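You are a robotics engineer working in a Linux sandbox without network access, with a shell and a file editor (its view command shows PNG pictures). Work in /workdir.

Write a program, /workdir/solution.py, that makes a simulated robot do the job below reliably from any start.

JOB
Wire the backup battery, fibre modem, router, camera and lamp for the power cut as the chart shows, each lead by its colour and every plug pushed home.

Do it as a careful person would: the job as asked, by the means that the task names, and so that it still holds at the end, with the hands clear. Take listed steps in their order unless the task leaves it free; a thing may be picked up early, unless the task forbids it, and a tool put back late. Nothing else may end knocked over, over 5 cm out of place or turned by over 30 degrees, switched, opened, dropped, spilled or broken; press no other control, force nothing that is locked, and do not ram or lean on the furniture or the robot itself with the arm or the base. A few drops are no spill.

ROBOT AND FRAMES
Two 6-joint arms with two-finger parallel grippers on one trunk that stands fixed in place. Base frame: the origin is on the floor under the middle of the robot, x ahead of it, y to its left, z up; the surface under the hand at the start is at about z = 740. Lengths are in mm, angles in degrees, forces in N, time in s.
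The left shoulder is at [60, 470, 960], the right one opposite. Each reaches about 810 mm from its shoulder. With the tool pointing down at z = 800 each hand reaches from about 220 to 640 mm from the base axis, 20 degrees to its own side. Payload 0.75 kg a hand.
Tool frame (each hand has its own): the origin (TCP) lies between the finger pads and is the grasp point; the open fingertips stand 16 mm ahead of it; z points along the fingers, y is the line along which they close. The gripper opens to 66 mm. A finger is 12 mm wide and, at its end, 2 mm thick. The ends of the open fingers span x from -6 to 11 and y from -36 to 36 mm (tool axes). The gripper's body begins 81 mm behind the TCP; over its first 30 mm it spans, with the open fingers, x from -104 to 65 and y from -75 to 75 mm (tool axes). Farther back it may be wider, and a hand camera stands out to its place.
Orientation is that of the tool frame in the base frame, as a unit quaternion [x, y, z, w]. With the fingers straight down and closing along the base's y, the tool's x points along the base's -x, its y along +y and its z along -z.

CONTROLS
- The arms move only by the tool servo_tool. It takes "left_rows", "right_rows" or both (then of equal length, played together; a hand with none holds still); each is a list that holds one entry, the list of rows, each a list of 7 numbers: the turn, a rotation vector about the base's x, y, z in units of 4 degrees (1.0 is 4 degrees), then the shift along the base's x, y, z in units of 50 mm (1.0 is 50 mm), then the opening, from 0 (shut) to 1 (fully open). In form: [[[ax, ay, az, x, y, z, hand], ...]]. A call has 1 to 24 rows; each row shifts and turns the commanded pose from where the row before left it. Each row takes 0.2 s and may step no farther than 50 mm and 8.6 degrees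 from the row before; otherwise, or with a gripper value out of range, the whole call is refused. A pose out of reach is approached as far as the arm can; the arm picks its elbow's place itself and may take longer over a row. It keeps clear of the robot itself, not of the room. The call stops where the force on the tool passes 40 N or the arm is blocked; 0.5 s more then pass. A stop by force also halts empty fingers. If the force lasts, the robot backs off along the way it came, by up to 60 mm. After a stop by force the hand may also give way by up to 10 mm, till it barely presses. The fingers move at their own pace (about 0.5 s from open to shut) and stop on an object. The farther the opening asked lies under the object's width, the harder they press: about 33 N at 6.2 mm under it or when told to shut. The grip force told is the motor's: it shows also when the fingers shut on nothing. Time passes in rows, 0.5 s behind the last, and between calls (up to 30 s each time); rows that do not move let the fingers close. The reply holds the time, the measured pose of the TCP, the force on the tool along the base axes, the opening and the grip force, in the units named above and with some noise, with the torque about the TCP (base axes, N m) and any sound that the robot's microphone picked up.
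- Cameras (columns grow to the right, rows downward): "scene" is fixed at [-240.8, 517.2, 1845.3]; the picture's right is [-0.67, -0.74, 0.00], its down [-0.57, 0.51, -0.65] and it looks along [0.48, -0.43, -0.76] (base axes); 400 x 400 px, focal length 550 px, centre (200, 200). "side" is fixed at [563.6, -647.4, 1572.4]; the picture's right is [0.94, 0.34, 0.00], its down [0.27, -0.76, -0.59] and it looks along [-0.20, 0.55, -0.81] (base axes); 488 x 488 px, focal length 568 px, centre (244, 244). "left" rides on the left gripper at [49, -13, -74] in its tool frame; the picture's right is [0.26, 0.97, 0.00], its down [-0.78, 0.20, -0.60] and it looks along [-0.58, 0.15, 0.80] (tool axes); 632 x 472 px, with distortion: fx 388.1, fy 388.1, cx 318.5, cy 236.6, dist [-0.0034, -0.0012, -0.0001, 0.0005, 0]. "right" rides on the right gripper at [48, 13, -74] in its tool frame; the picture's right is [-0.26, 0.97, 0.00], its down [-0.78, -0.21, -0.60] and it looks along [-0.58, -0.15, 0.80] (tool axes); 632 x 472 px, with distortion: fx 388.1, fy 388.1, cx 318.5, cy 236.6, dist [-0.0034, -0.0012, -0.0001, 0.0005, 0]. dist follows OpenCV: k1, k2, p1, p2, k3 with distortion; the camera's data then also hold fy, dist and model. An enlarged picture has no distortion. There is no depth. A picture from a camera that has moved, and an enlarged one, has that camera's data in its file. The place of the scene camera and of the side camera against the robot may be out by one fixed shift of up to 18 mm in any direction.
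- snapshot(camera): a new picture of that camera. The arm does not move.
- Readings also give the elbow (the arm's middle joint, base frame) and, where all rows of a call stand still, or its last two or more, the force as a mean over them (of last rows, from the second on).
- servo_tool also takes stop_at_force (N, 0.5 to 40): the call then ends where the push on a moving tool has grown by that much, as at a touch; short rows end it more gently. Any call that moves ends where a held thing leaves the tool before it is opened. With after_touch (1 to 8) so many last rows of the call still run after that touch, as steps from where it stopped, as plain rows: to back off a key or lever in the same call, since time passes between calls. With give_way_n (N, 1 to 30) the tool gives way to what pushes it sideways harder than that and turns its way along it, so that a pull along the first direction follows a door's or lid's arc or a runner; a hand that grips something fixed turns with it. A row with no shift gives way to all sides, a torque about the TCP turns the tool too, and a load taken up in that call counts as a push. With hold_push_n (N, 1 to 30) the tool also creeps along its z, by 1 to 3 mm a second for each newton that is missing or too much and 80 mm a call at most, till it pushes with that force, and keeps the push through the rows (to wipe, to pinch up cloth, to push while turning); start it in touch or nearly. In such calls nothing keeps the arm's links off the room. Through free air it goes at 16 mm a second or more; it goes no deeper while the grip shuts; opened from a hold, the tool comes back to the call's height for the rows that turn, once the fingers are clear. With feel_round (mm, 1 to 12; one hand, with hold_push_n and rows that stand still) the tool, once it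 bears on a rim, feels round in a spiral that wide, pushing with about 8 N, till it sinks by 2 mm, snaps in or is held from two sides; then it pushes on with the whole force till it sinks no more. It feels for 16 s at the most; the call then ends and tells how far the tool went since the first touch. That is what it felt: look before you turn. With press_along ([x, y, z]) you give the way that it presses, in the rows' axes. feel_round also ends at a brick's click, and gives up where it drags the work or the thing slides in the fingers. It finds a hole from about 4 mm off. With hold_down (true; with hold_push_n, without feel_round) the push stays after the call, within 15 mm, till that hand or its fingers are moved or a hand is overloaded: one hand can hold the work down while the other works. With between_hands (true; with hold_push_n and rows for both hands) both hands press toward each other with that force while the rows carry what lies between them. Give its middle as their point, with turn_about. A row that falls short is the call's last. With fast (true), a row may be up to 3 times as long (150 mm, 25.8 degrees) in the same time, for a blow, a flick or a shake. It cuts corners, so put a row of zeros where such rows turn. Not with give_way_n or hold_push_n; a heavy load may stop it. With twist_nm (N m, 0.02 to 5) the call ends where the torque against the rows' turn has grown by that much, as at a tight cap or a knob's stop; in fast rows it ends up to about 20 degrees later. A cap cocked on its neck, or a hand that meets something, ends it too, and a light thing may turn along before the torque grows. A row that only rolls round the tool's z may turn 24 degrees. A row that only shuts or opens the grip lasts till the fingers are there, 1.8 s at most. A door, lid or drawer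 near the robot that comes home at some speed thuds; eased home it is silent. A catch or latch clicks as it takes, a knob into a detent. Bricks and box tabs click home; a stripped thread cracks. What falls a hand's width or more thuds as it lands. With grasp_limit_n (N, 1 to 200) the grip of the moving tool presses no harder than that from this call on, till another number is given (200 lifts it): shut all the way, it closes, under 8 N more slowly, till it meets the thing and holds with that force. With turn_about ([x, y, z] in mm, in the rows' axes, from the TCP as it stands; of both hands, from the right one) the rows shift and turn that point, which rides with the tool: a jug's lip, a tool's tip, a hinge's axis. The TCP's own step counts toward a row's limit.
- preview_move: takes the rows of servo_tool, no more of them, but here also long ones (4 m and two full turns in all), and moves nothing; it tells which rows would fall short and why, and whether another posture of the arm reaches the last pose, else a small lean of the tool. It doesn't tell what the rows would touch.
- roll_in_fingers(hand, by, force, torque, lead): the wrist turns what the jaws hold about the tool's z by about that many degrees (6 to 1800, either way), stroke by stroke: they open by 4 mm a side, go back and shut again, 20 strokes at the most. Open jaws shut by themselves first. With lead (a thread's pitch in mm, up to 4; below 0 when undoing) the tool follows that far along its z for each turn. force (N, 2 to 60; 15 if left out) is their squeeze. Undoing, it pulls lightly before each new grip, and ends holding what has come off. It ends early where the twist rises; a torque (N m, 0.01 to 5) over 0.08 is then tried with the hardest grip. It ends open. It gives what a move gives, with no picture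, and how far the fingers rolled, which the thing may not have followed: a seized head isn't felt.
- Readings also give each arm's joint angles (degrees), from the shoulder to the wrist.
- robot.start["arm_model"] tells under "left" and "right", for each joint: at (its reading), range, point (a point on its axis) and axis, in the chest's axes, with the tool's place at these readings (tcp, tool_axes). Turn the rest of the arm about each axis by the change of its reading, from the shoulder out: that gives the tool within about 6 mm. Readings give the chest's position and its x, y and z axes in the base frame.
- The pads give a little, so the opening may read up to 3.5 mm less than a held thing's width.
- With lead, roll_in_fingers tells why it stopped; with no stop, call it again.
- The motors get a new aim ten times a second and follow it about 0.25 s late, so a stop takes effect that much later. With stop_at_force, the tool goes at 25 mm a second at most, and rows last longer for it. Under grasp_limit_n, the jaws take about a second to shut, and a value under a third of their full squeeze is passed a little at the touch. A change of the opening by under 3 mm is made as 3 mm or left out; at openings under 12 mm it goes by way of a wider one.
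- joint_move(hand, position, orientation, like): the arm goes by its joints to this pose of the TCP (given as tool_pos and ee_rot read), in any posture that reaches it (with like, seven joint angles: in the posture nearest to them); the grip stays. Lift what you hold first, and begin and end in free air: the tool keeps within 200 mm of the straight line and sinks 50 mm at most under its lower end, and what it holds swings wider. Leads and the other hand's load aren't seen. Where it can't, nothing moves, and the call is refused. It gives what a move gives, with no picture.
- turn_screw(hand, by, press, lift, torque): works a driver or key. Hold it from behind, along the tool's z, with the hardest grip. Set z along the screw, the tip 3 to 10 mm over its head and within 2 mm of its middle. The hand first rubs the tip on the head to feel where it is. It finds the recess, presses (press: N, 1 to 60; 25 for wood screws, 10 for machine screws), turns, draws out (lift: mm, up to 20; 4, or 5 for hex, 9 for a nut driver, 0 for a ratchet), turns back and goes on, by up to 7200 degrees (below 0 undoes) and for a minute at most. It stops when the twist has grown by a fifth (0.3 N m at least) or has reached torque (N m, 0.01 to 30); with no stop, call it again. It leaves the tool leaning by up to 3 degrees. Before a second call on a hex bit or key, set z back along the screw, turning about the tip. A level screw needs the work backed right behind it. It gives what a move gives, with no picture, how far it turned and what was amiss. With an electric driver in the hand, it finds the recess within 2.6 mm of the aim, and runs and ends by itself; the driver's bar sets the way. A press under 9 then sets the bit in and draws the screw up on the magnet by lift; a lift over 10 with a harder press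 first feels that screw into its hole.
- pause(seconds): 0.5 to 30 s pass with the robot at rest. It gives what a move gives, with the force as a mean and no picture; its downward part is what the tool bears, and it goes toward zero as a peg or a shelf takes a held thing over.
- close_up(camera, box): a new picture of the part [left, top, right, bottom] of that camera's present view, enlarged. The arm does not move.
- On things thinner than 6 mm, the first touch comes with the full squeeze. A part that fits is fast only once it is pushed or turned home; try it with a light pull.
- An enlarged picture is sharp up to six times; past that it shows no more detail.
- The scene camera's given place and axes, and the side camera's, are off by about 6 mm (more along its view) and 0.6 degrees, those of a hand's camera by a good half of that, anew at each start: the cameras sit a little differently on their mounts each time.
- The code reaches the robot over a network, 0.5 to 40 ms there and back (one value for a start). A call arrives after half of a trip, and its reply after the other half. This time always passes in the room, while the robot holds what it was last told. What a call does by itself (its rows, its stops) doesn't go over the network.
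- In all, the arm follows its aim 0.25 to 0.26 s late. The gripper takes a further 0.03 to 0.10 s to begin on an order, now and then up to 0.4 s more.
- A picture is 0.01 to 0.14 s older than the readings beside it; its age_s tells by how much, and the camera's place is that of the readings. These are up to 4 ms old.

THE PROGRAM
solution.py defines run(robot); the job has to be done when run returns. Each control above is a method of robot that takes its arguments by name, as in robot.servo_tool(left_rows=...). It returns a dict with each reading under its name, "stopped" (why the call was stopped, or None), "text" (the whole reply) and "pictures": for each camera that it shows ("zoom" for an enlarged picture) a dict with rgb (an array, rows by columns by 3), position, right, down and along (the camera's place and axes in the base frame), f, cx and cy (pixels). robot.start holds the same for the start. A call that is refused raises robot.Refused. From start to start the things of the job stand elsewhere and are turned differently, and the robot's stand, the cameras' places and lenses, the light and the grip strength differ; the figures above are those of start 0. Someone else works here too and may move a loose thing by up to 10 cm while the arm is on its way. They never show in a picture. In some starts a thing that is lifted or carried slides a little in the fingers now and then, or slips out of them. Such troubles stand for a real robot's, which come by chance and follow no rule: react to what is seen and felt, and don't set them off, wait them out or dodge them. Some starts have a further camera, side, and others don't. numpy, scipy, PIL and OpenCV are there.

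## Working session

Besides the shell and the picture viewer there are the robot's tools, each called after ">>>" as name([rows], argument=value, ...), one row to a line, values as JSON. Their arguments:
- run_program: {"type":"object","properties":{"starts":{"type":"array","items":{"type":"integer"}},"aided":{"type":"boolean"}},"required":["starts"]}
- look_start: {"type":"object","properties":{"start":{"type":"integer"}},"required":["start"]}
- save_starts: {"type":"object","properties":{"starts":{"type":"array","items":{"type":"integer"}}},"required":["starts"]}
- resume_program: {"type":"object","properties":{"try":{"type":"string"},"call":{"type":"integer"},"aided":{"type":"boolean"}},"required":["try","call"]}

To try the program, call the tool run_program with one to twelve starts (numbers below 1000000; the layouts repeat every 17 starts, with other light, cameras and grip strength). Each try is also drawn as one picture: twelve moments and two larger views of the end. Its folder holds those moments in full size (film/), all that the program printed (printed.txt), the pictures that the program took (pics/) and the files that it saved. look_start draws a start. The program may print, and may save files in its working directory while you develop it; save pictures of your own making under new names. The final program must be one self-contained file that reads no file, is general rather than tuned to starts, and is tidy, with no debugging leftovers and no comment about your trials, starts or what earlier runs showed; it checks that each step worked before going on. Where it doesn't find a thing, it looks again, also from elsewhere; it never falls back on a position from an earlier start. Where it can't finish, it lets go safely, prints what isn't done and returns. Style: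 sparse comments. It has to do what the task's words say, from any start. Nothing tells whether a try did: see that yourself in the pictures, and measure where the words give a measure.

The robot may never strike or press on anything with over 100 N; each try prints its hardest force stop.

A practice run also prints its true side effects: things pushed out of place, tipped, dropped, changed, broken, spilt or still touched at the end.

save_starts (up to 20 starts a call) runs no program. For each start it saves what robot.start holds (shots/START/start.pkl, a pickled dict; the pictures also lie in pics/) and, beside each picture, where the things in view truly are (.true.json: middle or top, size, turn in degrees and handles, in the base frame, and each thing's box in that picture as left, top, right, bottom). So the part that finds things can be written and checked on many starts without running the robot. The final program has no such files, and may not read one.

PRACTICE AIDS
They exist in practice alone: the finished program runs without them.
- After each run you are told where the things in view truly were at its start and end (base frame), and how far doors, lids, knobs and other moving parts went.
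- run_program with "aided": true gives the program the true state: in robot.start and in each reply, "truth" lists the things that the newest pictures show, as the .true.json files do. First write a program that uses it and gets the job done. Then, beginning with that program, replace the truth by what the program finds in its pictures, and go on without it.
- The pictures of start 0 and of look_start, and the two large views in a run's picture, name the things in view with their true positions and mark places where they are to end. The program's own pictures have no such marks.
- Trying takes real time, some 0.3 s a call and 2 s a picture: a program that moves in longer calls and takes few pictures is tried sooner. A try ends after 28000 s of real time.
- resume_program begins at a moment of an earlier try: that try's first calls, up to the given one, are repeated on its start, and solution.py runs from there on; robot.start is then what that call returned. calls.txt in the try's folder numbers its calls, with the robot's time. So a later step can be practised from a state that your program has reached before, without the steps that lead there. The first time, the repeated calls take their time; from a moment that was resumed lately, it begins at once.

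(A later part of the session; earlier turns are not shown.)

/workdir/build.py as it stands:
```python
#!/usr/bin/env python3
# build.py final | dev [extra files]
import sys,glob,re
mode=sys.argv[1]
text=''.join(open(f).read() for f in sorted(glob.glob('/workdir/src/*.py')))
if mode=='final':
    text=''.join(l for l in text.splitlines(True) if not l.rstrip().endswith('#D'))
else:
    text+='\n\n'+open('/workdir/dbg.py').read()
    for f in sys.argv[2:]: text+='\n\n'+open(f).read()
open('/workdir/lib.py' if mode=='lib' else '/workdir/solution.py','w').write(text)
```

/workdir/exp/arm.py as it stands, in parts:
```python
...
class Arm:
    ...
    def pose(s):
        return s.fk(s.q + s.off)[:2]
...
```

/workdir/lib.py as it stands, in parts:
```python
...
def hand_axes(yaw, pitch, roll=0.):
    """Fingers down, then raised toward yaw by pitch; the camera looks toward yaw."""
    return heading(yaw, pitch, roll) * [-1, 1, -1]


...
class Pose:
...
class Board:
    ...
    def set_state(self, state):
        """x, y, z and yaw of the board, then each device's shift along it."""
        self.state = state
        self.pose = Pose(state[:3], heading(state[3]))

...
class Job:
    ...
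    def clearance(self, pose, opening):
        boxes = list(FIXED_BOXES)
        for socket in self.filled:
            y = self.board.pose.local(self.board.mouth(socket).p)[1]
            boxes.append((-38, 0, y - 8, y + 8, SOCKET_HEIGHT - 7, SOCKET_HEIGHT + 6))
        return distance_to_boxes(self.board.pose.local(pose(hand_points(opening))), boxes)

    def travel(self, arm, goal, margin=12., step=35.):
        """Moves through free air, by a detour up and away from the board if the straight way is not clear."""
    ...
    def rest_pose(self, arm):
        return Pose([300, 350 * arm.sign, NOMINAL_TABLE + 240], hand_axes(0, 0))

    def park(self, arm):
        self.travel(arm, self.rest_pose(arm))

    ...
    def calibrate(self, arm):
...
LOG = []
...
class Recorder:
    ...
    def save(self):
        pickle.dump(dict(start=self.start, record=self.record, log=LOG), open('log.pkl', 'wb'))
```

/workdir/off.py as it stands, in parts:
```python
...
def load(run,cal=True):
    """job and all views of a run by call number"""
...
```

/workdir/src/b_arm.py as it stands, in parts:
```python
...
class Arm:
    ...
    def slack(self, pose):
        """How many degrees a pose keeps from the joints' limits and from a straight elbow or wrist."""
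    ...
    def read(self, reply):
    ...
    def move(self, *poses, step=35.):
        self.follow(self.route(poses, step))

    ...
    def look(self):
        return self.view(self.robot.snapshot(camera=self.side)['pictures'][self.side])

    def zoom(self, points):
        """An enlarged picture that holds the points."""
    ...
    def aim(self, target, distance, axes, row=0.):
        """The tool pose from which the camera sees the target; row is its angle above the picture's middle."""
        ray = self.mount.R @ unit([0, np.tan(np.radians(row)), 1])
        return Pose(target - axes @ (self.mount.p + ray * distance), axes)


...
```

```bash
cd /workdir && cat src/c_board.py && cat src/d_space.py && cat src/g_job.py && cat dbg.py off.py t2.py m.py exp/r1.py
```

```text
LABEL_WIDTHS = {'LAN': 32.5, 'WAN': 37, '9V': 19, '12V': 28.5, '5V': 19, 'USB A': 36.5, 'USB B': 36.5}


def face_grid(face, left, right, top, bottom, scale):
    """Points on an upright plane, as the pixels of a picture seen from the front."""
    y, z = np.meshgrid(np.arange(left, right - 1e-6, -1 / scale), np.arange(top, bottom - 1e-6, -1 / scale))
    return face(np.stack([0 * y, y, z], -1))


def draw_socket(socket, scale, half_width, top, bottom):
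    """What a socket and its label look like from the front."""
    device, kind, fine = DEVICES[socket.device], KINDS[socket.kind], 4
    grid = face_grid(Pose(np.zeros(3), np.eye(3)), half_width + 1, -half_width - 1, top + 1, bottom - 1, scale * fine)
    y, z = grid[..., 1], grid[..., 2]
    width, height = kind.mouth
    edge = np.hypot(y, z) - width / 2 if kind.round else np.maximum(abs(y) - width / 2, abs(z) - height / 2)
    image = np.select([edge < 0, edge < .8], [0, .9], device.shade)
    text = np.zeros((120, 500), np.uint8)
    cv2.putText(text, socket.label, (20, 100), cv2.FONT_HERSHEY_SIMPLEX, 3, 1, 12)
    left, upper, columns, rows = cv2.boundingRect(text)
    column = left + columns * (.5 - y / LABEL_WIDTHS[socket.label])
    row = upper + rows * (.5 - (z - 17.5) / (8.8 if 'USB' in socket.label else 11.5))
    image[cv2.remap(text, column.astype(np.float32), row.astype(np.float32), cv2.INTER_NEAREST) > 0] = device.ink
    border = int(scale * fine)
    return cv2.GaussianBlur(image.astype(np.float32), (0, 0), fine * .4)[border:-border:fine, border:-border:fine]


def best_match(image, template):
    """The best correlation and its (column, row) to a fraction of a pixel."""
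    scores = cv2.matchTemplate(image, template, cv2.TM_CCOEFF_NORMED)
    _, best, _, (column, row) = cv2.minMaxLoc(scores)
    if not (0 < column < scores.shape[1] - 1 and 0 < row < scores.shape[0] - 1):
        return 0., np.zeros(2)
    lines = scores[row, column - 1:column + 2], scores[row - 1:row + 2, column]
    return best, np.array([column, row]) + [(a - c) / (2 * min(a + c - 2 * b, -1e-9)) for a, b, c in lines]


def match_socket(view, socket, face, margin):
    """Where a socket that is expected at the origin of face appears on that plane, or None."""
    width, height = KINDS[socket.kind].mouth
    blur = [.7 / max(view.scale(face.p, face.R[:, k]), .01) for k in (1, 2)]
    if max(blur) > 1.6:
        return None
    for box, reach, needed in (((20, 26, -8), margin, .62), ((round(width / 2) + 3, round(height / 2) + 3, -round(height / 2) - 3), 2, .8)):
        half, top, bottom = box
        template = cv2.GaussianBlur(draw_socket(socket, 4, *box), (0, 0), 4 * blur[0], sigmaY=4 * blur[1])
        image = view.sample(view.grey, face_grid(face, half + reach, -half - reach, top + reach, bottom - reach, 4))
        score, place = best_match(image, template)
        if score < needed:
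            return None
        face = face.shifted(face.R @ [0, *(reach - place / 4)])
    return face.p


def search_devices(view):
    """Tries distances and slants for the router's and the battery's faces. Returns score, name and pose."""
    templates = {name: cv2.GaussianBlur(np.hstack([draw_socket(socket, 1, 23, 26, -8)[:, :-1] for socket in SOCKETS
                                                   if socket.device == name]), (0, 0), .8) for name in ('ROUTER', 'BACKUP')}
    best, eye = (0, None, None), view.camera.p
    grain = np.random.default_rng(0).normal(0, 2, (121, 601)).astype(np.float32)
    for distance, yaw, roll in itertools.product(130 * 1.06 ** np.arange(20), (-9, 0, 9), (-8, -4, 0, 4, 8)):
        face = Pose([eye[0] + distance, eye[1], NOMINAL_TABLE + SOCKET_HEIGHT], heading(yaw, 0, roll))
        image = view.sample(view.grey, face_grid(face, 300, -300, 70, -50, 1)) + grain
        for name, template in templates.items():
            score, (column, row) = best_match(image, template)
            if score > best[0]:
                best = score, name, Pose(face([0, 300 - column - template.shape[1] / 2, 70 - row - 26]), face.R)
    return best


class Board:
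    """The board's pose, found together with the errors of the arms from many sightings of its sockets."""

    def __init__(self, arms):
        self.arms, self.sightings = arms, []
        self.pose, self.state = None, np.zeros(4 + len(DEVICES))

    def set_state(self, state):
        """x, y, z and yaw of the board, then each device's shift along it."""
        self.state = state
        self.pose = Pose(state[:3], heading(state[3]))

    def mouth(self, socket):
        y = DEVICES[socket.device].y + self.state[4 + list(DEVICES).index(socket.device)] + socket.y
        return Pose(self.pose([0, y, SOCKET_HEIGHT]), self.pose.R)

    def find(self, view):
        """Searches a picture for the router or the backup battery, with no knowledge of where they are."""
        score, name, face = search_devices(view)
        print('find', view.arm.side, name, score, face and face.p, face and face.yaw)  #D
        if score < .5:
            return False
        places = {socket: match_socket(view, socket, face.shifted(face.R[:, 1] * socket.y), 6)
                  for socket in SOCKETS if socket.device == name}
        found = [(view, socket, view.pixels(place)) for socket, place in places.items() if place is not None]
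        if len(found) < 3:
            return False
        if self.pose is None:
            self.set_state(np.r_[face([0, -DEVICES[name].y, -SOCKET_HEIGHT]), face.yaw, np.zeros(len(DEVICES))])
        self.sightings += found
        self.adjust()
        return True

    def observe(self, view, margin, sockets=SOCKETS):
        """Adds the sockets that a picture shows near where they are expected. Returns their number."""
        known = {socket for seen, socket, _ in self.sightings if seen is view}
        count = len(known)
        for socket in sockets:
            mouth = self.mouth(socket)
            inside = view.sample(np.ones_like(view.grey), mouth.p[None, None])[0, 0] > .9
            place = match_socket(view, socket, mouth, margin) if inside and socket not in known else None
            if place is not None:
                self.sightings.append((view, socket, view.pixels(place)))
                count += 1
        return count

    def adjust(self):
        views = list({id(view): view for view, _, _ in self.sightings}.values())
        groups = [[(SOCKETS.index(socket), pixel) for seen, socket, pixel in self.sightings if seen is view] for view in views]
        groups = [(np.array([index for index, _ in group]), np.array([pixel for _, pixel in group])) for group in groups]
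        spread = np.r_[np.tile([3.] * 6 + [6.] * 3 + [.4] * 3, len(self.arms)), [1e4, 1e4, 3, 1e4], [1.] * len(DEVICES)]
        usual = np.zeros(len(spread))
        usual[12 * len(self.arms) + 2] = NOMINAL_TABLE

        def apply(x):
            for k, arm in enumerate(self.arms):
                arm.set_errors(x[12 * k:12 * k + 12])
            self.set_state(x[12 * len(self.arms):])
            for view in views:
                view.update()

        def misses(x):
            apply(x)
            mouths = np.array([self.mouth(socket).p for socket in SOCKETS])
            errors = np.vstack([(view.pixels(mouths[index]) - pixels) * view.arm.lens.focal / view.lens.focal / .5
                                for view, (index, pixels) in zip(views, groups)])
            softened = errors / (1 + (errors ** 2).sum(1, keepdims=True) / 9) ** .25
            return np.r_[softened.ravel(), (x - usual) / spread]

        fit = least_squares(misses, np.concatenate([arm.errors for arm in self.arms] + [self.state]), method='lm', xtol=1e-5, ftol=1e-5)
        apply(fit.x)
        self.fit = fit  #D


def device_boxes():
    boxes = [(0, device.depth, device.y - device.width / 2, device.y + device.width / 2, 0, device.height)
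             for device in DEVICES.values()]
    router, camera, lamp = (DEVICES[name].y for name in ('ROUTER', 'CAMERA', 'LAMP'))
    return boxes + [(0, 115, -383, 383, 0, 26), (80, 100, router - 75, router + 75, 0, 130),
                    (16, 74, camera - 21, camera + 21, 0, 124), (17, 65, lamp - 23, lamp + 23, 145, 177),
                    (45, 65, lamp - 6, lamp + 6, 0, 160)]


# the devices, the chart behind them and the neighbouring work place, as x, y and z ranges in the board frame
FIXED_BOXES = device_boxes() + [(120, 400, -300, 400, 0, 330), (-300, 400, -900, -490, 0, 260)]


def corners(box):
    return np.array(list(itertools.product(box[0:2], box[2:4], box[4:6])), float)


def wire_frame(vertices):
    """Points along the edges and across the faces of a body with eight corners."""
    steps = np.array([s for s in itertools.product(*[np.linspace(0, 1, 7)] * 3) if 0 in s or 1 in s])
    weights = np.array([np.prod(np.where(corner, steps, 1 - steps), 1) for corner in itertools.product((0, 1), repeat=3)])
    return weights.T @ np.asarray(vertices, float)


HAND_BODY = np.vstack([
    wire_frame(corners((-24, 24, -77, 77, -96, -69))), wire_frame(corners((38, 64, -25, 25, -93, -68))),
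    wire_frame(corners((-38, 24, -26, 26, -225, -96))),
    wire_frame([(x, y, z) for (x, z) in ((-106, -98), (-116, -119), (-45, -117), (-70, -138)) for y in (-26, 26)])])
FINGER = np.vstack([wire_frame([(x, y, z) for z, xs, ys in pair for x in xs for y in ys]) for pair in (
    ((16, (-4, 6), (0, 2.5)), (-42, (-31, 33), (3, 24))), ((-42, (-31, 33), (3, 24)), (-69, (-22, 22), (4, 26))))])


def hand_points(opening):
    finger = FINGER + [0, opening / 2, 0]
    return np.vstack([HAND_BODY, finger, finger * [1, -1, 1]])


def distance_to_boxes(points, boxes):
    boxes = np.asarray(boxes, float)
    gaps = np.maximum(boxes[:, 0::2] - points[:, None], points[:, None] - boxes[:, 1::2])
    return (np.linalg.norm(np.maximum(gaps, 0), axis=2) + np.minimum(gaps.max(2), 0)).min()


class Job:
    def __init__(self, robot):
        self.robot = robot
        self.arms = [Arm(robot, side) for side in ('left', 'right')]
        self.board = Board(self.arms)
        self.filled = set()

    def clearance(self, pose, opening):
        boxes = list(FIXED_BOXES)
        for socket in self.filled:
            y = self.board.pose.local(self.board.mouth(socket).p)[1]
            boxes.append((-38, 0, y - 8, y + 8, SOCKET_HEIGHT - 7, SOCKET_HEIGHT + 6))
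        return distance_to_boxes(self.board.pose.local(pose(hand_points(opening))), boxes)

    def travel(self, arm, goal, margin=12., step=35.):
        """Moves through free air, by a detour up and away from the board if the straight way is not clear."""
        start = arm.tool()
        margin = min(margin, self.clearance(start, arm.opening) - 2, self.clearance(goal, arm.opening) - 2)
        for back, up in ((0, 0), (40, 10), (0, 50), (80, 30), (50, 90), (110, 70), (0, 140), (90, 160)):
            aside = self.board.pose.R @ [-back, 0, up]
            detour = [pose.shifted(aside) for pose in (start, goal) if back + up and arm.slack(pose.shifted(aside)) > 0]
            path = arm.route(detour + [goal], step)
            lowest = min(start.p[2], goal.p[2]) - 12
            if all(tool.p[2] > lowest and self.clearance(tool, arm.opening) > margin for tool in map(arm.tool, path)):
                return arm.follow(path)
        raise Trouble(f'no clear way for the {arm.side} arm')

    def rest_pose(self, arm):
        return Pose([300, 350 * arm.sign, NOMINAL_TABLE + 240], hand_axes(0, 0))

    def park(self, arm):
        self.travel(arm, self.rest_pose(arm))

    def find_board(self, arm):
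        for y, x, pitch in ((150, 270, 15), (80, 270, 15), (220, 270, 15), (120, 330, 15), (20, 250, 12), (150, 230, 5)):
            arm.move(Pose([x, y * arm.sign, NOMINAL_TABLE + 165], hand_axes(-10 * arm.sign, pitch)))
            view = arm.look()
            if self.board.find(view):
                return view
        raise Trouble(f'the {arm.side} camera does not find the devices')

    def calibration_poses(self, arm, count):
        """Safe poses that look at the sockets, with joint angles as different as can be."""
        random, poses = np.random.default_rng(0), []
        for y, distance, yaw, pitch, roll in random.uniform((-60, 140, -55, -10, -35), (300, 260, 55, 40, 35), (900, 5)):
            axes = self.board.pose.R @ hand_axes(yaw, pitch, roll)
            pose = arm.aim(self.board.pose([0, y * arm.sign, SOCKET_HEIGHT]), distance, axes, 6)
            sight = self.board.pose.R.T @ pose.R @ arm.mount.R[:, 2]
            if (sight[0] > .6 and sight[2] < -.25 and pose.p[1] * arm.sign > -60 and pose.p[0] > 230 and arm.slack(pose) > 8
                    and pose(hand_points(FULL_OPENING))[:, 2].min() > NOMINAL_TABLE + 50 and self.clearance(pose, FULL_OPENING) > 35):
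                poses.append(pose)
        angles = np.array([arm.solve(pose) for pose in poses]) * [1.5, 2, 1.5, .7, 1.5, .7]
        chosen = [np.linalg.norm(angles - angles.mean(0), axis=1).argmin()]
        while len(chosen) < count:
            chosen.append(np.linalg.norm(angles[:, None] - angles[chosen], axis=2).min(1).argmax())
        order = [chosen.pop(0)]
        while chosen:
            order.append(chosen.pop(np.linalg.norm(angles[chosen] - angles[order[-1]], axis=1).argmin()))
        return [poses[k] for k in order]

    def calibrate(self, arm):
        views = [self.find_board(arm)]
        for pose in self.calibration_poses(arm, 14):
            self.travel(arm, pose, 25)
            views.append(arm.look())
            n = self.board.observe(views[-1], 16)
            self.board.adjust()
            print(arm.side, n, arm.errors, self.board.state[:4], np.degrees(arm.q))  #D
        for view in views:
            view.update()
            self.board.observe(view, 4)
        self.board.adjust()
        print('rms', np.sqrt(np.mean(self.board.fit.fun[:-33] ** 2)) * .5, len(self.board.sightings), self.board.state)  #D
        self.views = getattr(self, 'views', []) + views  #D
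import pickle, time, os, sys
np.set_printoptions(precision=2, suppress=True, linewidth=190)
LOG = []


def note(arm, reply):
    extra = [l for l in reply['text'].split('\n') if not l.startswith(('left_', 'right_', 'chest', 'clock')) and 'joints allow' not in l]
    if extra or reply['stopped']:
        print('  NOTE', getattr(arm.robot, 'calls', 0), reply['clock'], reply['stopped'], extra)
    LOG.append(('move', getattr(arm.robot, 'calls', 0), arm.side, arm.command.copy(), arm.q.copy(), arm.sag.copy(), arm.force.copy(), arm.width))


class Recorder:
    def __init__(self, robot):
        self.inner, self.start, self.calls, self.record, self.truth = robot, robot.start, 0, [], robot.start.get('truth')
        self.Refused = robot.Refused

    def __getattr__(self, name):
        if name.startswith('__') or name == 'inner':
        def call(**kw):
            self.calls += 1
            reply = getattr(self.inner, name)(**kw)
            light = dict(reply)
            if 'pictures' in light:
                light['pictures'] = {k: {a: b for a, b in v.items() if a != 'rgb'} for k, v in reply['pictures'].items()}
            if reply.get('truth'):
                self.truth = reply['truth']
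            self.record.append((self.calls, name, kw, light))
            return reply
        return call

    def save(self):
        pickle.dump(dict(start=self.start, record=self.record, log=LOG), open('log.pkl', 'wb'))
from lib import *
import lib
class FR:
    def __init__(s,st): s.start=st
def load(run,cal=True):
    """job and all views of a run by call number"""
    L=pickle.load(open(f'runs/{run}/log.pkl','rb')); job=Job(FR(L['start']))
    if cal:
        C=pickle.load(open(f'runs/{run}/cal.pkl','rb')); job.board.set_state(C['state'])
        for a,e in zip(job.arms,C['errors']): a.set_errors(e)
    V={}
    for n,name,kw,r in L['record']:
        if 'left_tool_pos' in r:
            for a in job.arms: a.read(r)
        if name in('snapshot','close_up') and kw['camera'] in('left','right'):
            a=job.arms[kw['camera']=='right']; key='zoom' if name=='close_up' else a.side
            p=dict(r['pictures'][key]); p['rgb']=cv2.imread(f'runs/{run}/pics/{n+1:03d}_{key}.png')[...,::-1]
            V[n]=a.view(p); V[n].call=n; V[n].width=a.width; V[n].truth=r.get('truth')
    return job,V,L
from off import *
for s in (0,3,13,16):
    job,V,L=load(f'010_start{s}'); b=job.board
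    for v in V.values(): b.observe(v,4)
    b.adjust(); f=b.fit
    print(s,'rms',np.sqrt(np.mean(f.fun[:-33]**2))*.5,len(b.sightings),b.state)
    C=np.linalg.inv(f.jac.T@f.jac)
    print(f.x[:12],np.sqrt(np.diag(C))[:12]); print(f.x[12:24],np.sqrt(np.diag(C))[12:24])
    pickle.dump(dict(state=b.state,errors=[a.errors for a in job.arms]),open(f'runs/010_start{s}/cal.pkl','wb'))
    ims=[]
    for a in job.arms:
        G=np.array([v.grey for v in V.values() if v.arm is a]); 
        im=np.sort(G,0)[-3]; im=cv2.cvtColor(im.astype('u1'),cv2.COLOR_GRAY2BGR)
        for y in(-33,33):
            for x in(-4,6):
                u=project(a.lens,a.mount.local([x,y,16.])); cv2.circle(im,tuple((u*8).astype(int)),12,(0,0,255),-1,cv2.LINE_AA,3)
        ims.append(im[::-1,::-1][150:420])
    cv2.imwrite(f'/tmp/m{s}.png',np.hstack(ims))
cv2.imwrite('v/a.png',np.vstack([cv2.imread(f'/tmp/m{s}.png') for s in(0,3,13,16)]))
import sys,cv2,numpy as np
# montage: m.py out cols scale files...   (hand pictures are turned upright)
out,cols,sc=sys.argv[1],int(sys.argv[2]),float(sys.argv[3])
ims=[]
for f in sys.argv[4:]:
    im=cv2.imread(f)
    if im.shape[:2]==(472,632): im=im[::-1,::-1]
    im=cv2.resize(im,None,fx=sc,fy=sc,interpolation=cv2.INTER_CUBIC if sc>1 else cv2.INTER_AREA)
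    cv2.putText(im,f.split('/')[-1][:-4],(5,16),0,.55,(0,255,255),1); ims.append(im)
H=max(i.shape[0] for i in ims);W=max(i.shape[1] for i in ims)
ims=[cv2.copyMakeBorder(i,0,H-i.shape[0],0,W-i.shape[1],0) for i in ims]
while len(ims)%cols: ims.append(np.zeros_like(ims[0]))
cv2.imwrite(out,np.vstack([np.hstack(ims[i:i+cols]) for i in range(0,len(ims),cols)]))
def run(robot):
    robot = Recorder(robot); t = time.time()
    try:
        job = Job(robot)
        job.arms[1].move(job.rest_pose(job.arms[1]))
        for arm in job.arms:
            job.calibrate(arm); job.park(arm)
        print('time', time.time() - t)
        for a in job.arms: a.robot = None
        job.robot = None
        pickle.dump(dict(state=job.board.state, errors=[a.errors for a in job.arms], views=[(v.arm.side, v.q, v.rgb, tuple(v.lens)) for v in job.views]), open('cal.pkl', 'wb'))
        if abs(job.board.state[0] - 488) < 6 and abs(job.board.state[1] + 42) < 9:
            a = job.arms[0]; p0 = a.chain(a.command)[0]
            for y in (0, 100, 250, 400):
              for yaw, pit in ((0, 0), (80, 0), (-90, 25), (0, 25)):
                for z in (700, 757, 810):
                    for x in range(300, 0, -20):
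                        d = np.array([x, y, z]) - p0.p; w = np.degrees(turn_between(p0.R, hand_axes(yaw, pit)))
                        r = robot.inner.preview_move(left_rows=[[[*map(float, w / 4), *map(float, d / 50), .4]]])
                        if 'short' in r['text']: print(y, yaw, pit, z, x, r['text'][40:140]); break
    finally:
        robot.save()
```

```bash
cd /workdir && ls runs/010_start0 runs/010_start0/pics | head -70; head -20 runs/010_start0/calls.txt; cat exp/e6.py | head -120
```

```text
runs/010_start0:
cal.pkl
calls.txt
film
film.png
log.pkl
pics
printed.txt
solution.py

runs/010_start0/pics:
000_left.json
000_left.png
000_right.json
000_right.png
000_scene.json
000_scene.png
000_side.json
000_side.png
004_left.json
004_left.png
007_left.json
007_left.png
010_left.json
010_left.png
012_left.json
012_left.png
015_left.json
015_left.png
017_left.json
017_left.png
020_left.json
020_left.png
022_left.json
022_left.png
025_left.json
025_left.png
027_left.json
027_left.png
030_left.json
030_left.png
032_left.json
032_left.png
035_left.json
035_left.png
037_left.json
037_left.png
040_left.json
040_left.png
044_left.json
044_left.png
048_right.json
048_right.png
051_right.json
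051_right.png
053_right.json
053_right.png
056_right.json
056_right.png
058_right.json
058_right.png
061_right.json
061_right.png
063_right.json
063_right.png
066_right.json
066_right.png
068_right.json
068_right.png
071_right.json
1 3.2 s servo_tool
2 5.9 s servo_tool
3 6.0 s snapshot
4 11.7 s servo_tool
5 11.7 s snapshot
6 18.8 s servo_tool
7 18.9 s snapshot
8 22.1 s servo_tool
9 22.1 s snapshot
10 25.6 s servo_tool
11 25.6 s snapshot
12 29.1 s servo_tool
13 29.1 s snapshot
14 33.6 s servo_tool
15 33.6 s snapshot
16 37.2 s servo_tool
17 37.3 s snapshot
18 41.4 s servo_tool
19 41.4 s snapshot
20 43.7 s servo_tool
def run(robot):
    L, Rr = Arm(robot, 'left', CAL['left']), Arm(robot, 'right', CAL['right'])
    resume([L, Rr], '006_start0', robot.start['clock'])
    try:
        a = L; pit = 25; a.g = 0
        S = np.array([488.7, 297.6, 780.1]); tip = np.array([-20.27, -1.7, 22.54])
        R1 = ori(.24, pit); h = S - R1 @ tip
        print(a.err(h, R1), np.degrees(a.qc - a.q), a.F)
        mid = a.qc - a.q - lead(a, a.q, np.array([6., 0, 0]), S); print(np.degrees(mid))
        for f in [8, 10, 12, 14, 16, 18, 20, 22, 24, 26, 28, 30, 32, 34, 36, 38]:
            x = a.err(h, R1)[0] + 1.5
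            q = a.ik(h + [x, 0, 0], R1, a.q + a.off) - a.off
            qc = q + mid + lead(a, q, np.array([f, 0., 0]), S)
            r = a.send([(a.qc + qc) / 2, qc, qc, qc])
            print(f, a.err(h, R1), a.F, a.M, a.width)
            if r['stopped']: break
            if f % 4 == 0: Rr.zoom(S - [10, 0, 0], 20)
        a.snap(); Rr.zoom(S - [10, 0, 0], 20)
    finally:
        save()
```

```bash
cd /workdir && python3 - <<'E'
import re
s=open('off.py').read()
s=s.replace("    V={}\n","    V={}\n    import glob\n    files=sorted(f for f in glob.glob(f'runs/{run}/pics/*.png') if not os.path.basename(f).startswith('000'))\n")
s=s.replace("p['rgb']=cv2.imread(f'runs/{run}/pics/{n+1:03d}_{key}.png')[...,::-1]","p['rgb']=cv2.imdecode(p['png'],1) if 'png' in p else cv2.imread(files.pop(0))[...,::-1]")
open('off.py','w').write(s)
s=open('dbg.py').read()
s=s.replace("""{k: {a: b for a, b in v.items() if a != 'rgb'} for k, v in reply['pictures'].items()}""","""{k: dict({a: b for a, b in v.items() if a != 'rgb'}, png=cv2.imencode('.png', np.ascontiguousarray(v['rgb']), [cv2.IMWRITE_PNG_COMPRESSION, 1])[1]) for k, v in reply['pictures'].items()}""")
open('dbg.py','w').write(s)
E
./build.py lib && time python3 t2.py
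```

```text
0 rms 0.23219616723427428 131 [488.95 -43.3  741.17   0.28  -0.23   0.01  -0.19   0.05   0.37]
[ 0.07 -0.1   0.27 -0.59  0.44 -0.48 -2.89 -0.15 -3.86  0.08 -0.    0.02] [0.02 0.04 0.04 0.02 0.03 0.4  0.4  0.27 0.27 0.05 0.24 0.32]
[ 2.18  0.17 -0.23 -5.69 -0.32  1.72 -0.19  1.03 11.61  0.02 -0.08 -0.03] [0.02 0.04 0.03 0.02 0.02 0.4  0.34 0.23 0.21 0.05 0.24 0.32]
3 rms 0.28889269977689763 125 [544.7  -88.22 741.77   0.4   -0.04   0.08  -0.34  -0.12   0.43]
[ 1.42  0.26 -0.49 -4.73  0.14  0.25 -0.6  -0.16  9.74  0.63  0.09  0.05] [0.02 0.04 0.04 0.02 0.03 0.4  0.38 0.29 0.26 0.06 0.24 0.32]
[ 0.86 -0.23  0.1  -0.96 -2.54 -7.44 -0.29  0.82 -6.27 -0.14 -0.11 -0.26] [0.03 0.05 0.04 0.02 0.02 0.4  0.42 0.31 0.29 0.05 0.24 0.32]
13 rms 0.20331267640883374 121 [ 491.39 -143.44  740.76   -0.02   -0.21   -0.22   -0.37    0.07    0.73]
[ 0.67  0.02  0.11 -2.01 -0.57  1.6  -2.41 -2.01  2.16  0.5   0.17  0.09] [0.02 0.04 0.04 0.02 0.03 0.4  0.41 0.29 0.28 0.05 0.24 0.32]
[ 0.57  0.33 -0.47 -1.47 -0.02  0.77 -1.67  3.37 -0.    0.31  0.04  0.08] [0.03 0.05 0.04 0.02 0.02 0.4  0.39 0.29 0.26 0.05 0.24 0.32]
16 rms 0.4868861191743858 130 [533.19 -91.31 739.23   0.08   0.65   0.35  -0.68  -0.67   0.35]
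[ 1.02  0.03  0.01 -2.67  1.81 -2.61  1.25  0.72  2.59  0.29 -0.26 -0.09] [0.02 0.05 0.05 0.02 0.03 0.4  0.4  0.3  0.23 0.06 0.24 0.32]
[ 1.29  0.13  0.24 -3.3   0.66  2.36  3.63  1.56 -6.3  -0.44 -0.22 -0.1 ] [0.03 0.05 0.05 0.02 0.03 0.4  0.42 0.33 0.29 0.06 0.24 0.32]
real	0m24.834s
user	0m24.541s
sys	0m0.984s
```

View /workdir/v/a.png

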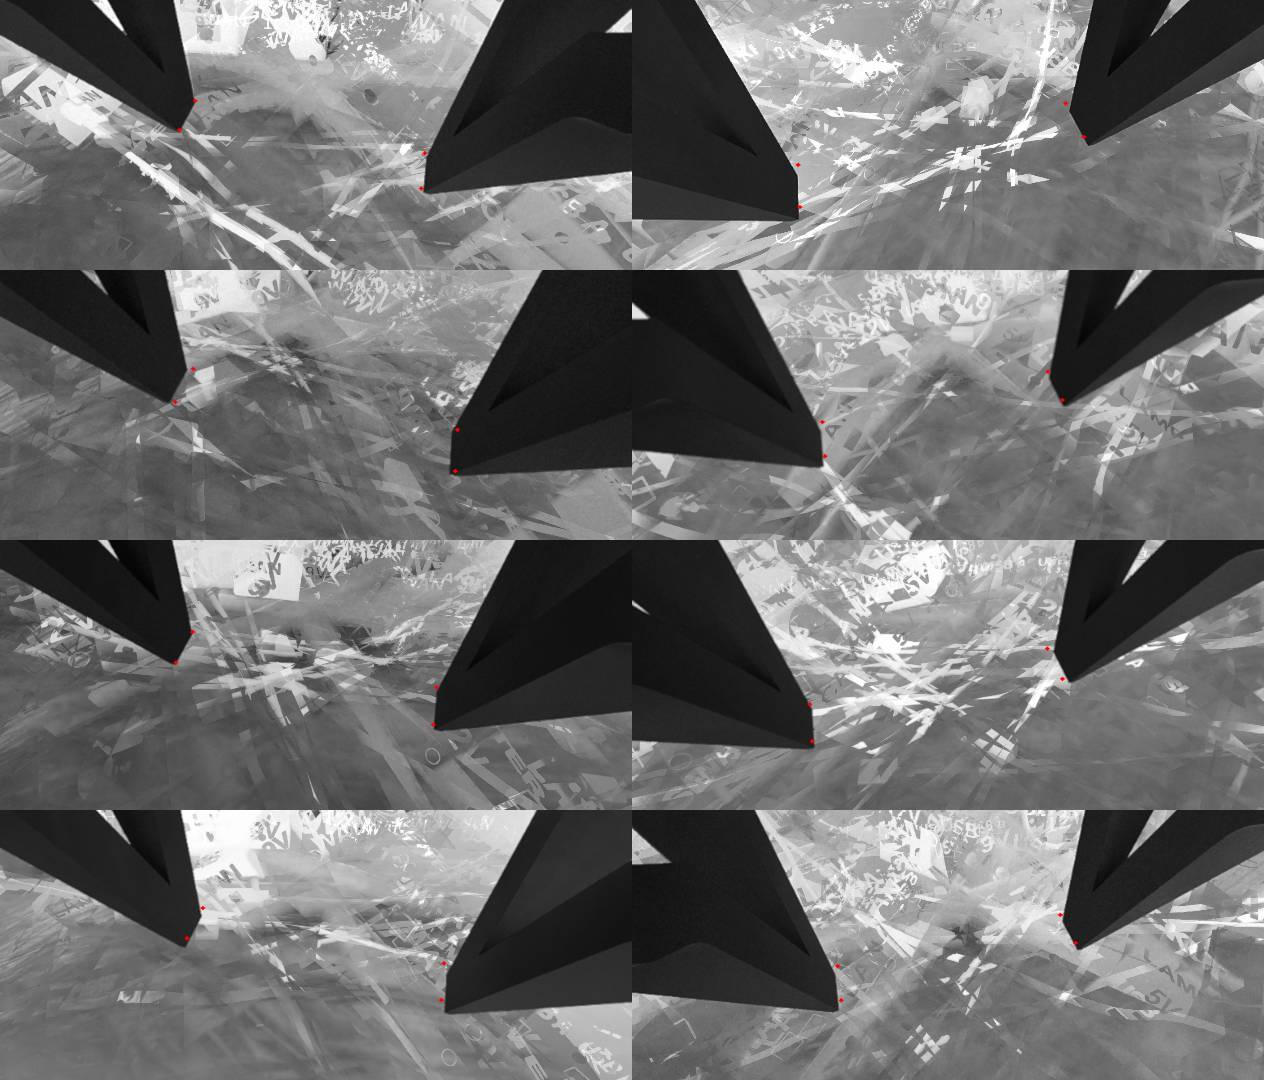

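```bash
cd /workdir && cat > t5.py <<'E'
from off import *
job,V,L=load('010_start0')
for bx,by in ((488,-43),(545,-88),(491,-143)):
  job.board.set_state(np.r_[bx,by,740,0,np.zeros(5)])
  for pitch in (-10,-20,-30):
    for a in job.arms:
        out=[]
        for y in (400,240,80,-80,-240,-400):
            p=a.aim(job.board.pose([-125,y,0]),280,hand_axes(0,pitch),0)
            out.append(f'{a.slack(p):4.0f}/{job.clearance(p,66):3.0f}')
        print(bx,pitch,a.side,out,p.p)
E
python3 t5.py; python3 - <<'E'
import pickle,glob,json
for s in range(17):
    t=json.load(open(glob.glob(f'/workdir/shots/{s}/pics/*scene.true.json')[0]))
    if s==0: print(json.dumps(t)[:900])
E
```

```text
488 -10 left ['  19/196', '  42/196', '  30/176', ' -90/171', ' -90/126', ' -90/-13'] [ 277.45 -469.19  904.93]
488 -10 right [' -90/201', ' -90/201', ' -90/192', '  46/190', '  29/158', '  13/ 46'] [ 272.25 -410.3   917.64]
488 -20 left ['  31/151', '  42/151', '  22/150', ' -90/142', ' -90/ 88', ' -90/-13'] [ 307.39 -469.19  917.28]
488 -20 right [' -90/154', ' -90/154', ' -90/154', '  35/154', '  41/125', '  26/ 46'] [ 304.48 -410.3   930.7 ]
488 -30 left ['  33/109', '  29/109', ' -90/109', ' -90/109', ' -90/ 51', ' -90/-13'] [ 339.02 -469.19  924.25]
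488 -30 right [' -90/110', ' -90/110', ' -90/110', '  20/110', '  29/ 99', '  30/ 46'] [ 338.48 -410.3   937.97]
545 -10 left ['  34/196', '  43/196', ' -90/176', ' -90/171', ' -90/126', ' -90/-13'] [ 334.45 -514.19  904.93]
545 -10 right [' -90/201', ' -90/201', '   6/192', '  46/190', '  33/158', '  23/ 46'] [ 329.25 -455.3   917.64]
545 -20 left ['  41/151', '  33/151', ' -90/150', ' -90/142', ' -90/ 88', ' -90/-13'] [ 364.39 -514.19  917.28]
545 -20 right [' -90/154', ' -90/154', ' -90/154', '  32/154', '  38/125', '  38/ 46'] [ 361.48 -455.3   930.7 ]
545 -30 left ['  26/109', '  17/109', ' -90/109', ' -90/109', ' -90/ 51', ' -90/-13'] [ 396.02 -514.19  924.25]
545 -30 right [' -90/110', ' -90/110', ' -90/110', '  15/110', '  24/ 99', '  25/ 46'] [ 395.48 -455.3   937.97]
491 -10 left ['  32/196', '  41/196', ' -90/176', ' -90/171', ' -90/126', ' -90/-13'] [ 280.45 -569.19  904.93]
491 -10 right [' -90/201', ' -90/201', '  35/192', '  39/190', '  18/158', '  13/ 46'] [ 275.25 -510.3   917.64]
491 -20 left ['  44/151', '  33/151', ' -90/150', ' -90/142', ' -90/ 88', ' -90/-13'] [ 310.39 -569.19  917.28]
491 -20 right [' -90/154', ' -90/154', '  27/154', '  40/154', '  31/125', '  26/ 46'] [ 307.48 -510.3   930.7 ]
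491 -30 left ['  31/109', '  20/109', ' -90/109', ' -90/109', ' -90/ 51', ' -90/-13'] [ 342.02 -569.19  924.25]
491 -30 right [' -90/110', ' -90/110', '   5/110', '  27/110', '  30/ 99', '  30/ 46'] [ 341.48 -510.3   937.97]
{"time_s": 0.0, "things": [{"name": "yellow lead", "centre": [422.0, 44.0, 743.0], "corners": [[399.0, 206.0, 746.0], [399.0, 206.0, 746.0], [456.0, -115.0, 746.0], [456.0, -115.0, 746.0]], "top_z": 746.0, "box": [108, 200, 194, 284]}, {"name": "yellow plug", "centre": [397.0, 228.0, 746.0], "size": [14.0, 12.0, 47.0], "yaw": 7.0, "tilt": 90, "foot_top_z": [740.0, 752.0], "box": [100, 283, 109, 296]}, {"name": "yellow plug", "centre": [463.0, -135.0, 746.0], "size": [14.0, 12.0, 47.0], "yaw": -160.0, "tilt": 90, "foot_top_z": [740.0, 752.0], "box": [193, 188, 204, 202]}, {"name": "white lead", "centre": [426.0, -112.0, 743.0], "corners": [[404.0, 69.0, 745.0], [404.0, 69.0, 745.0], [451.0, -292.0, 744.0], [451.0, -292.0, 744.0]], "top_z": 745.0, "box": [153, 169, 243, 251]}, {"name": "white plug", "centre": [401.0, 89.0, 745.0], "size": [17.0, 10.0, 43.0], "yaw": 8.0, "tilt": 90, "foot_t
```

```bash
cd /workdir && cat > exp/r2.py <<'E'
def run(robot):
    robot = Recorder(robot); t = time.time()
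    sys.stdout = open('dbg.txt', 'w')
    try:
        job = Job(robot)
        job.arms[1].move(job.rest_pose(job.arms[1]))
        for arm in job.arms:
            job.calibrate(arm)
            if arm.side == 'left':
                job.travel(arm, Pose([300, 130, 930], hand_axes(-10, 25))); arm.look()
                arm.zoom(job.board.pose([[150, -150, 130], [150, 150, 330], [150, 150, 130], [150, -150, 330]]))
            for y in ((400, 240, 80, -80) if arm.side == 'left' else (80, -80, -240, -400)):
                target = job.board.pose([-125, y, 0])
                if target[1] * arm.sign < -70: continue
                poses = [(min(arm.slack(p), 15) - abs(yaw) / 10 - abs(pitch + 20) / 5, p) for yaw in (0, -15, -30, -45) for pitch in (-20, -10, 0) for p in [arm.aim(target, 270, hand_axes(yaw * arm.sign, pitch))] if job.clearance(p, 66) > 20]
                score, p = max(poses, key=lambda s: s[0])
                print('survey', arm.side, y, score)
                if score < -20: continue
                job.travel(arm, p); arm.look(); LOG.append(('survey', robot.calls))
            job.park(arm)
        print('time', time.time() - t)
        pickle.dump(dict(state=job.board.state, errors=[a.errors for a in job.arms]), open('cal.pkl', 'wb'))
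    finally:
        robot.save(); sys.stdout.flush()
E
./build.py dev exp/r2.py
```

```text
(no output)
```

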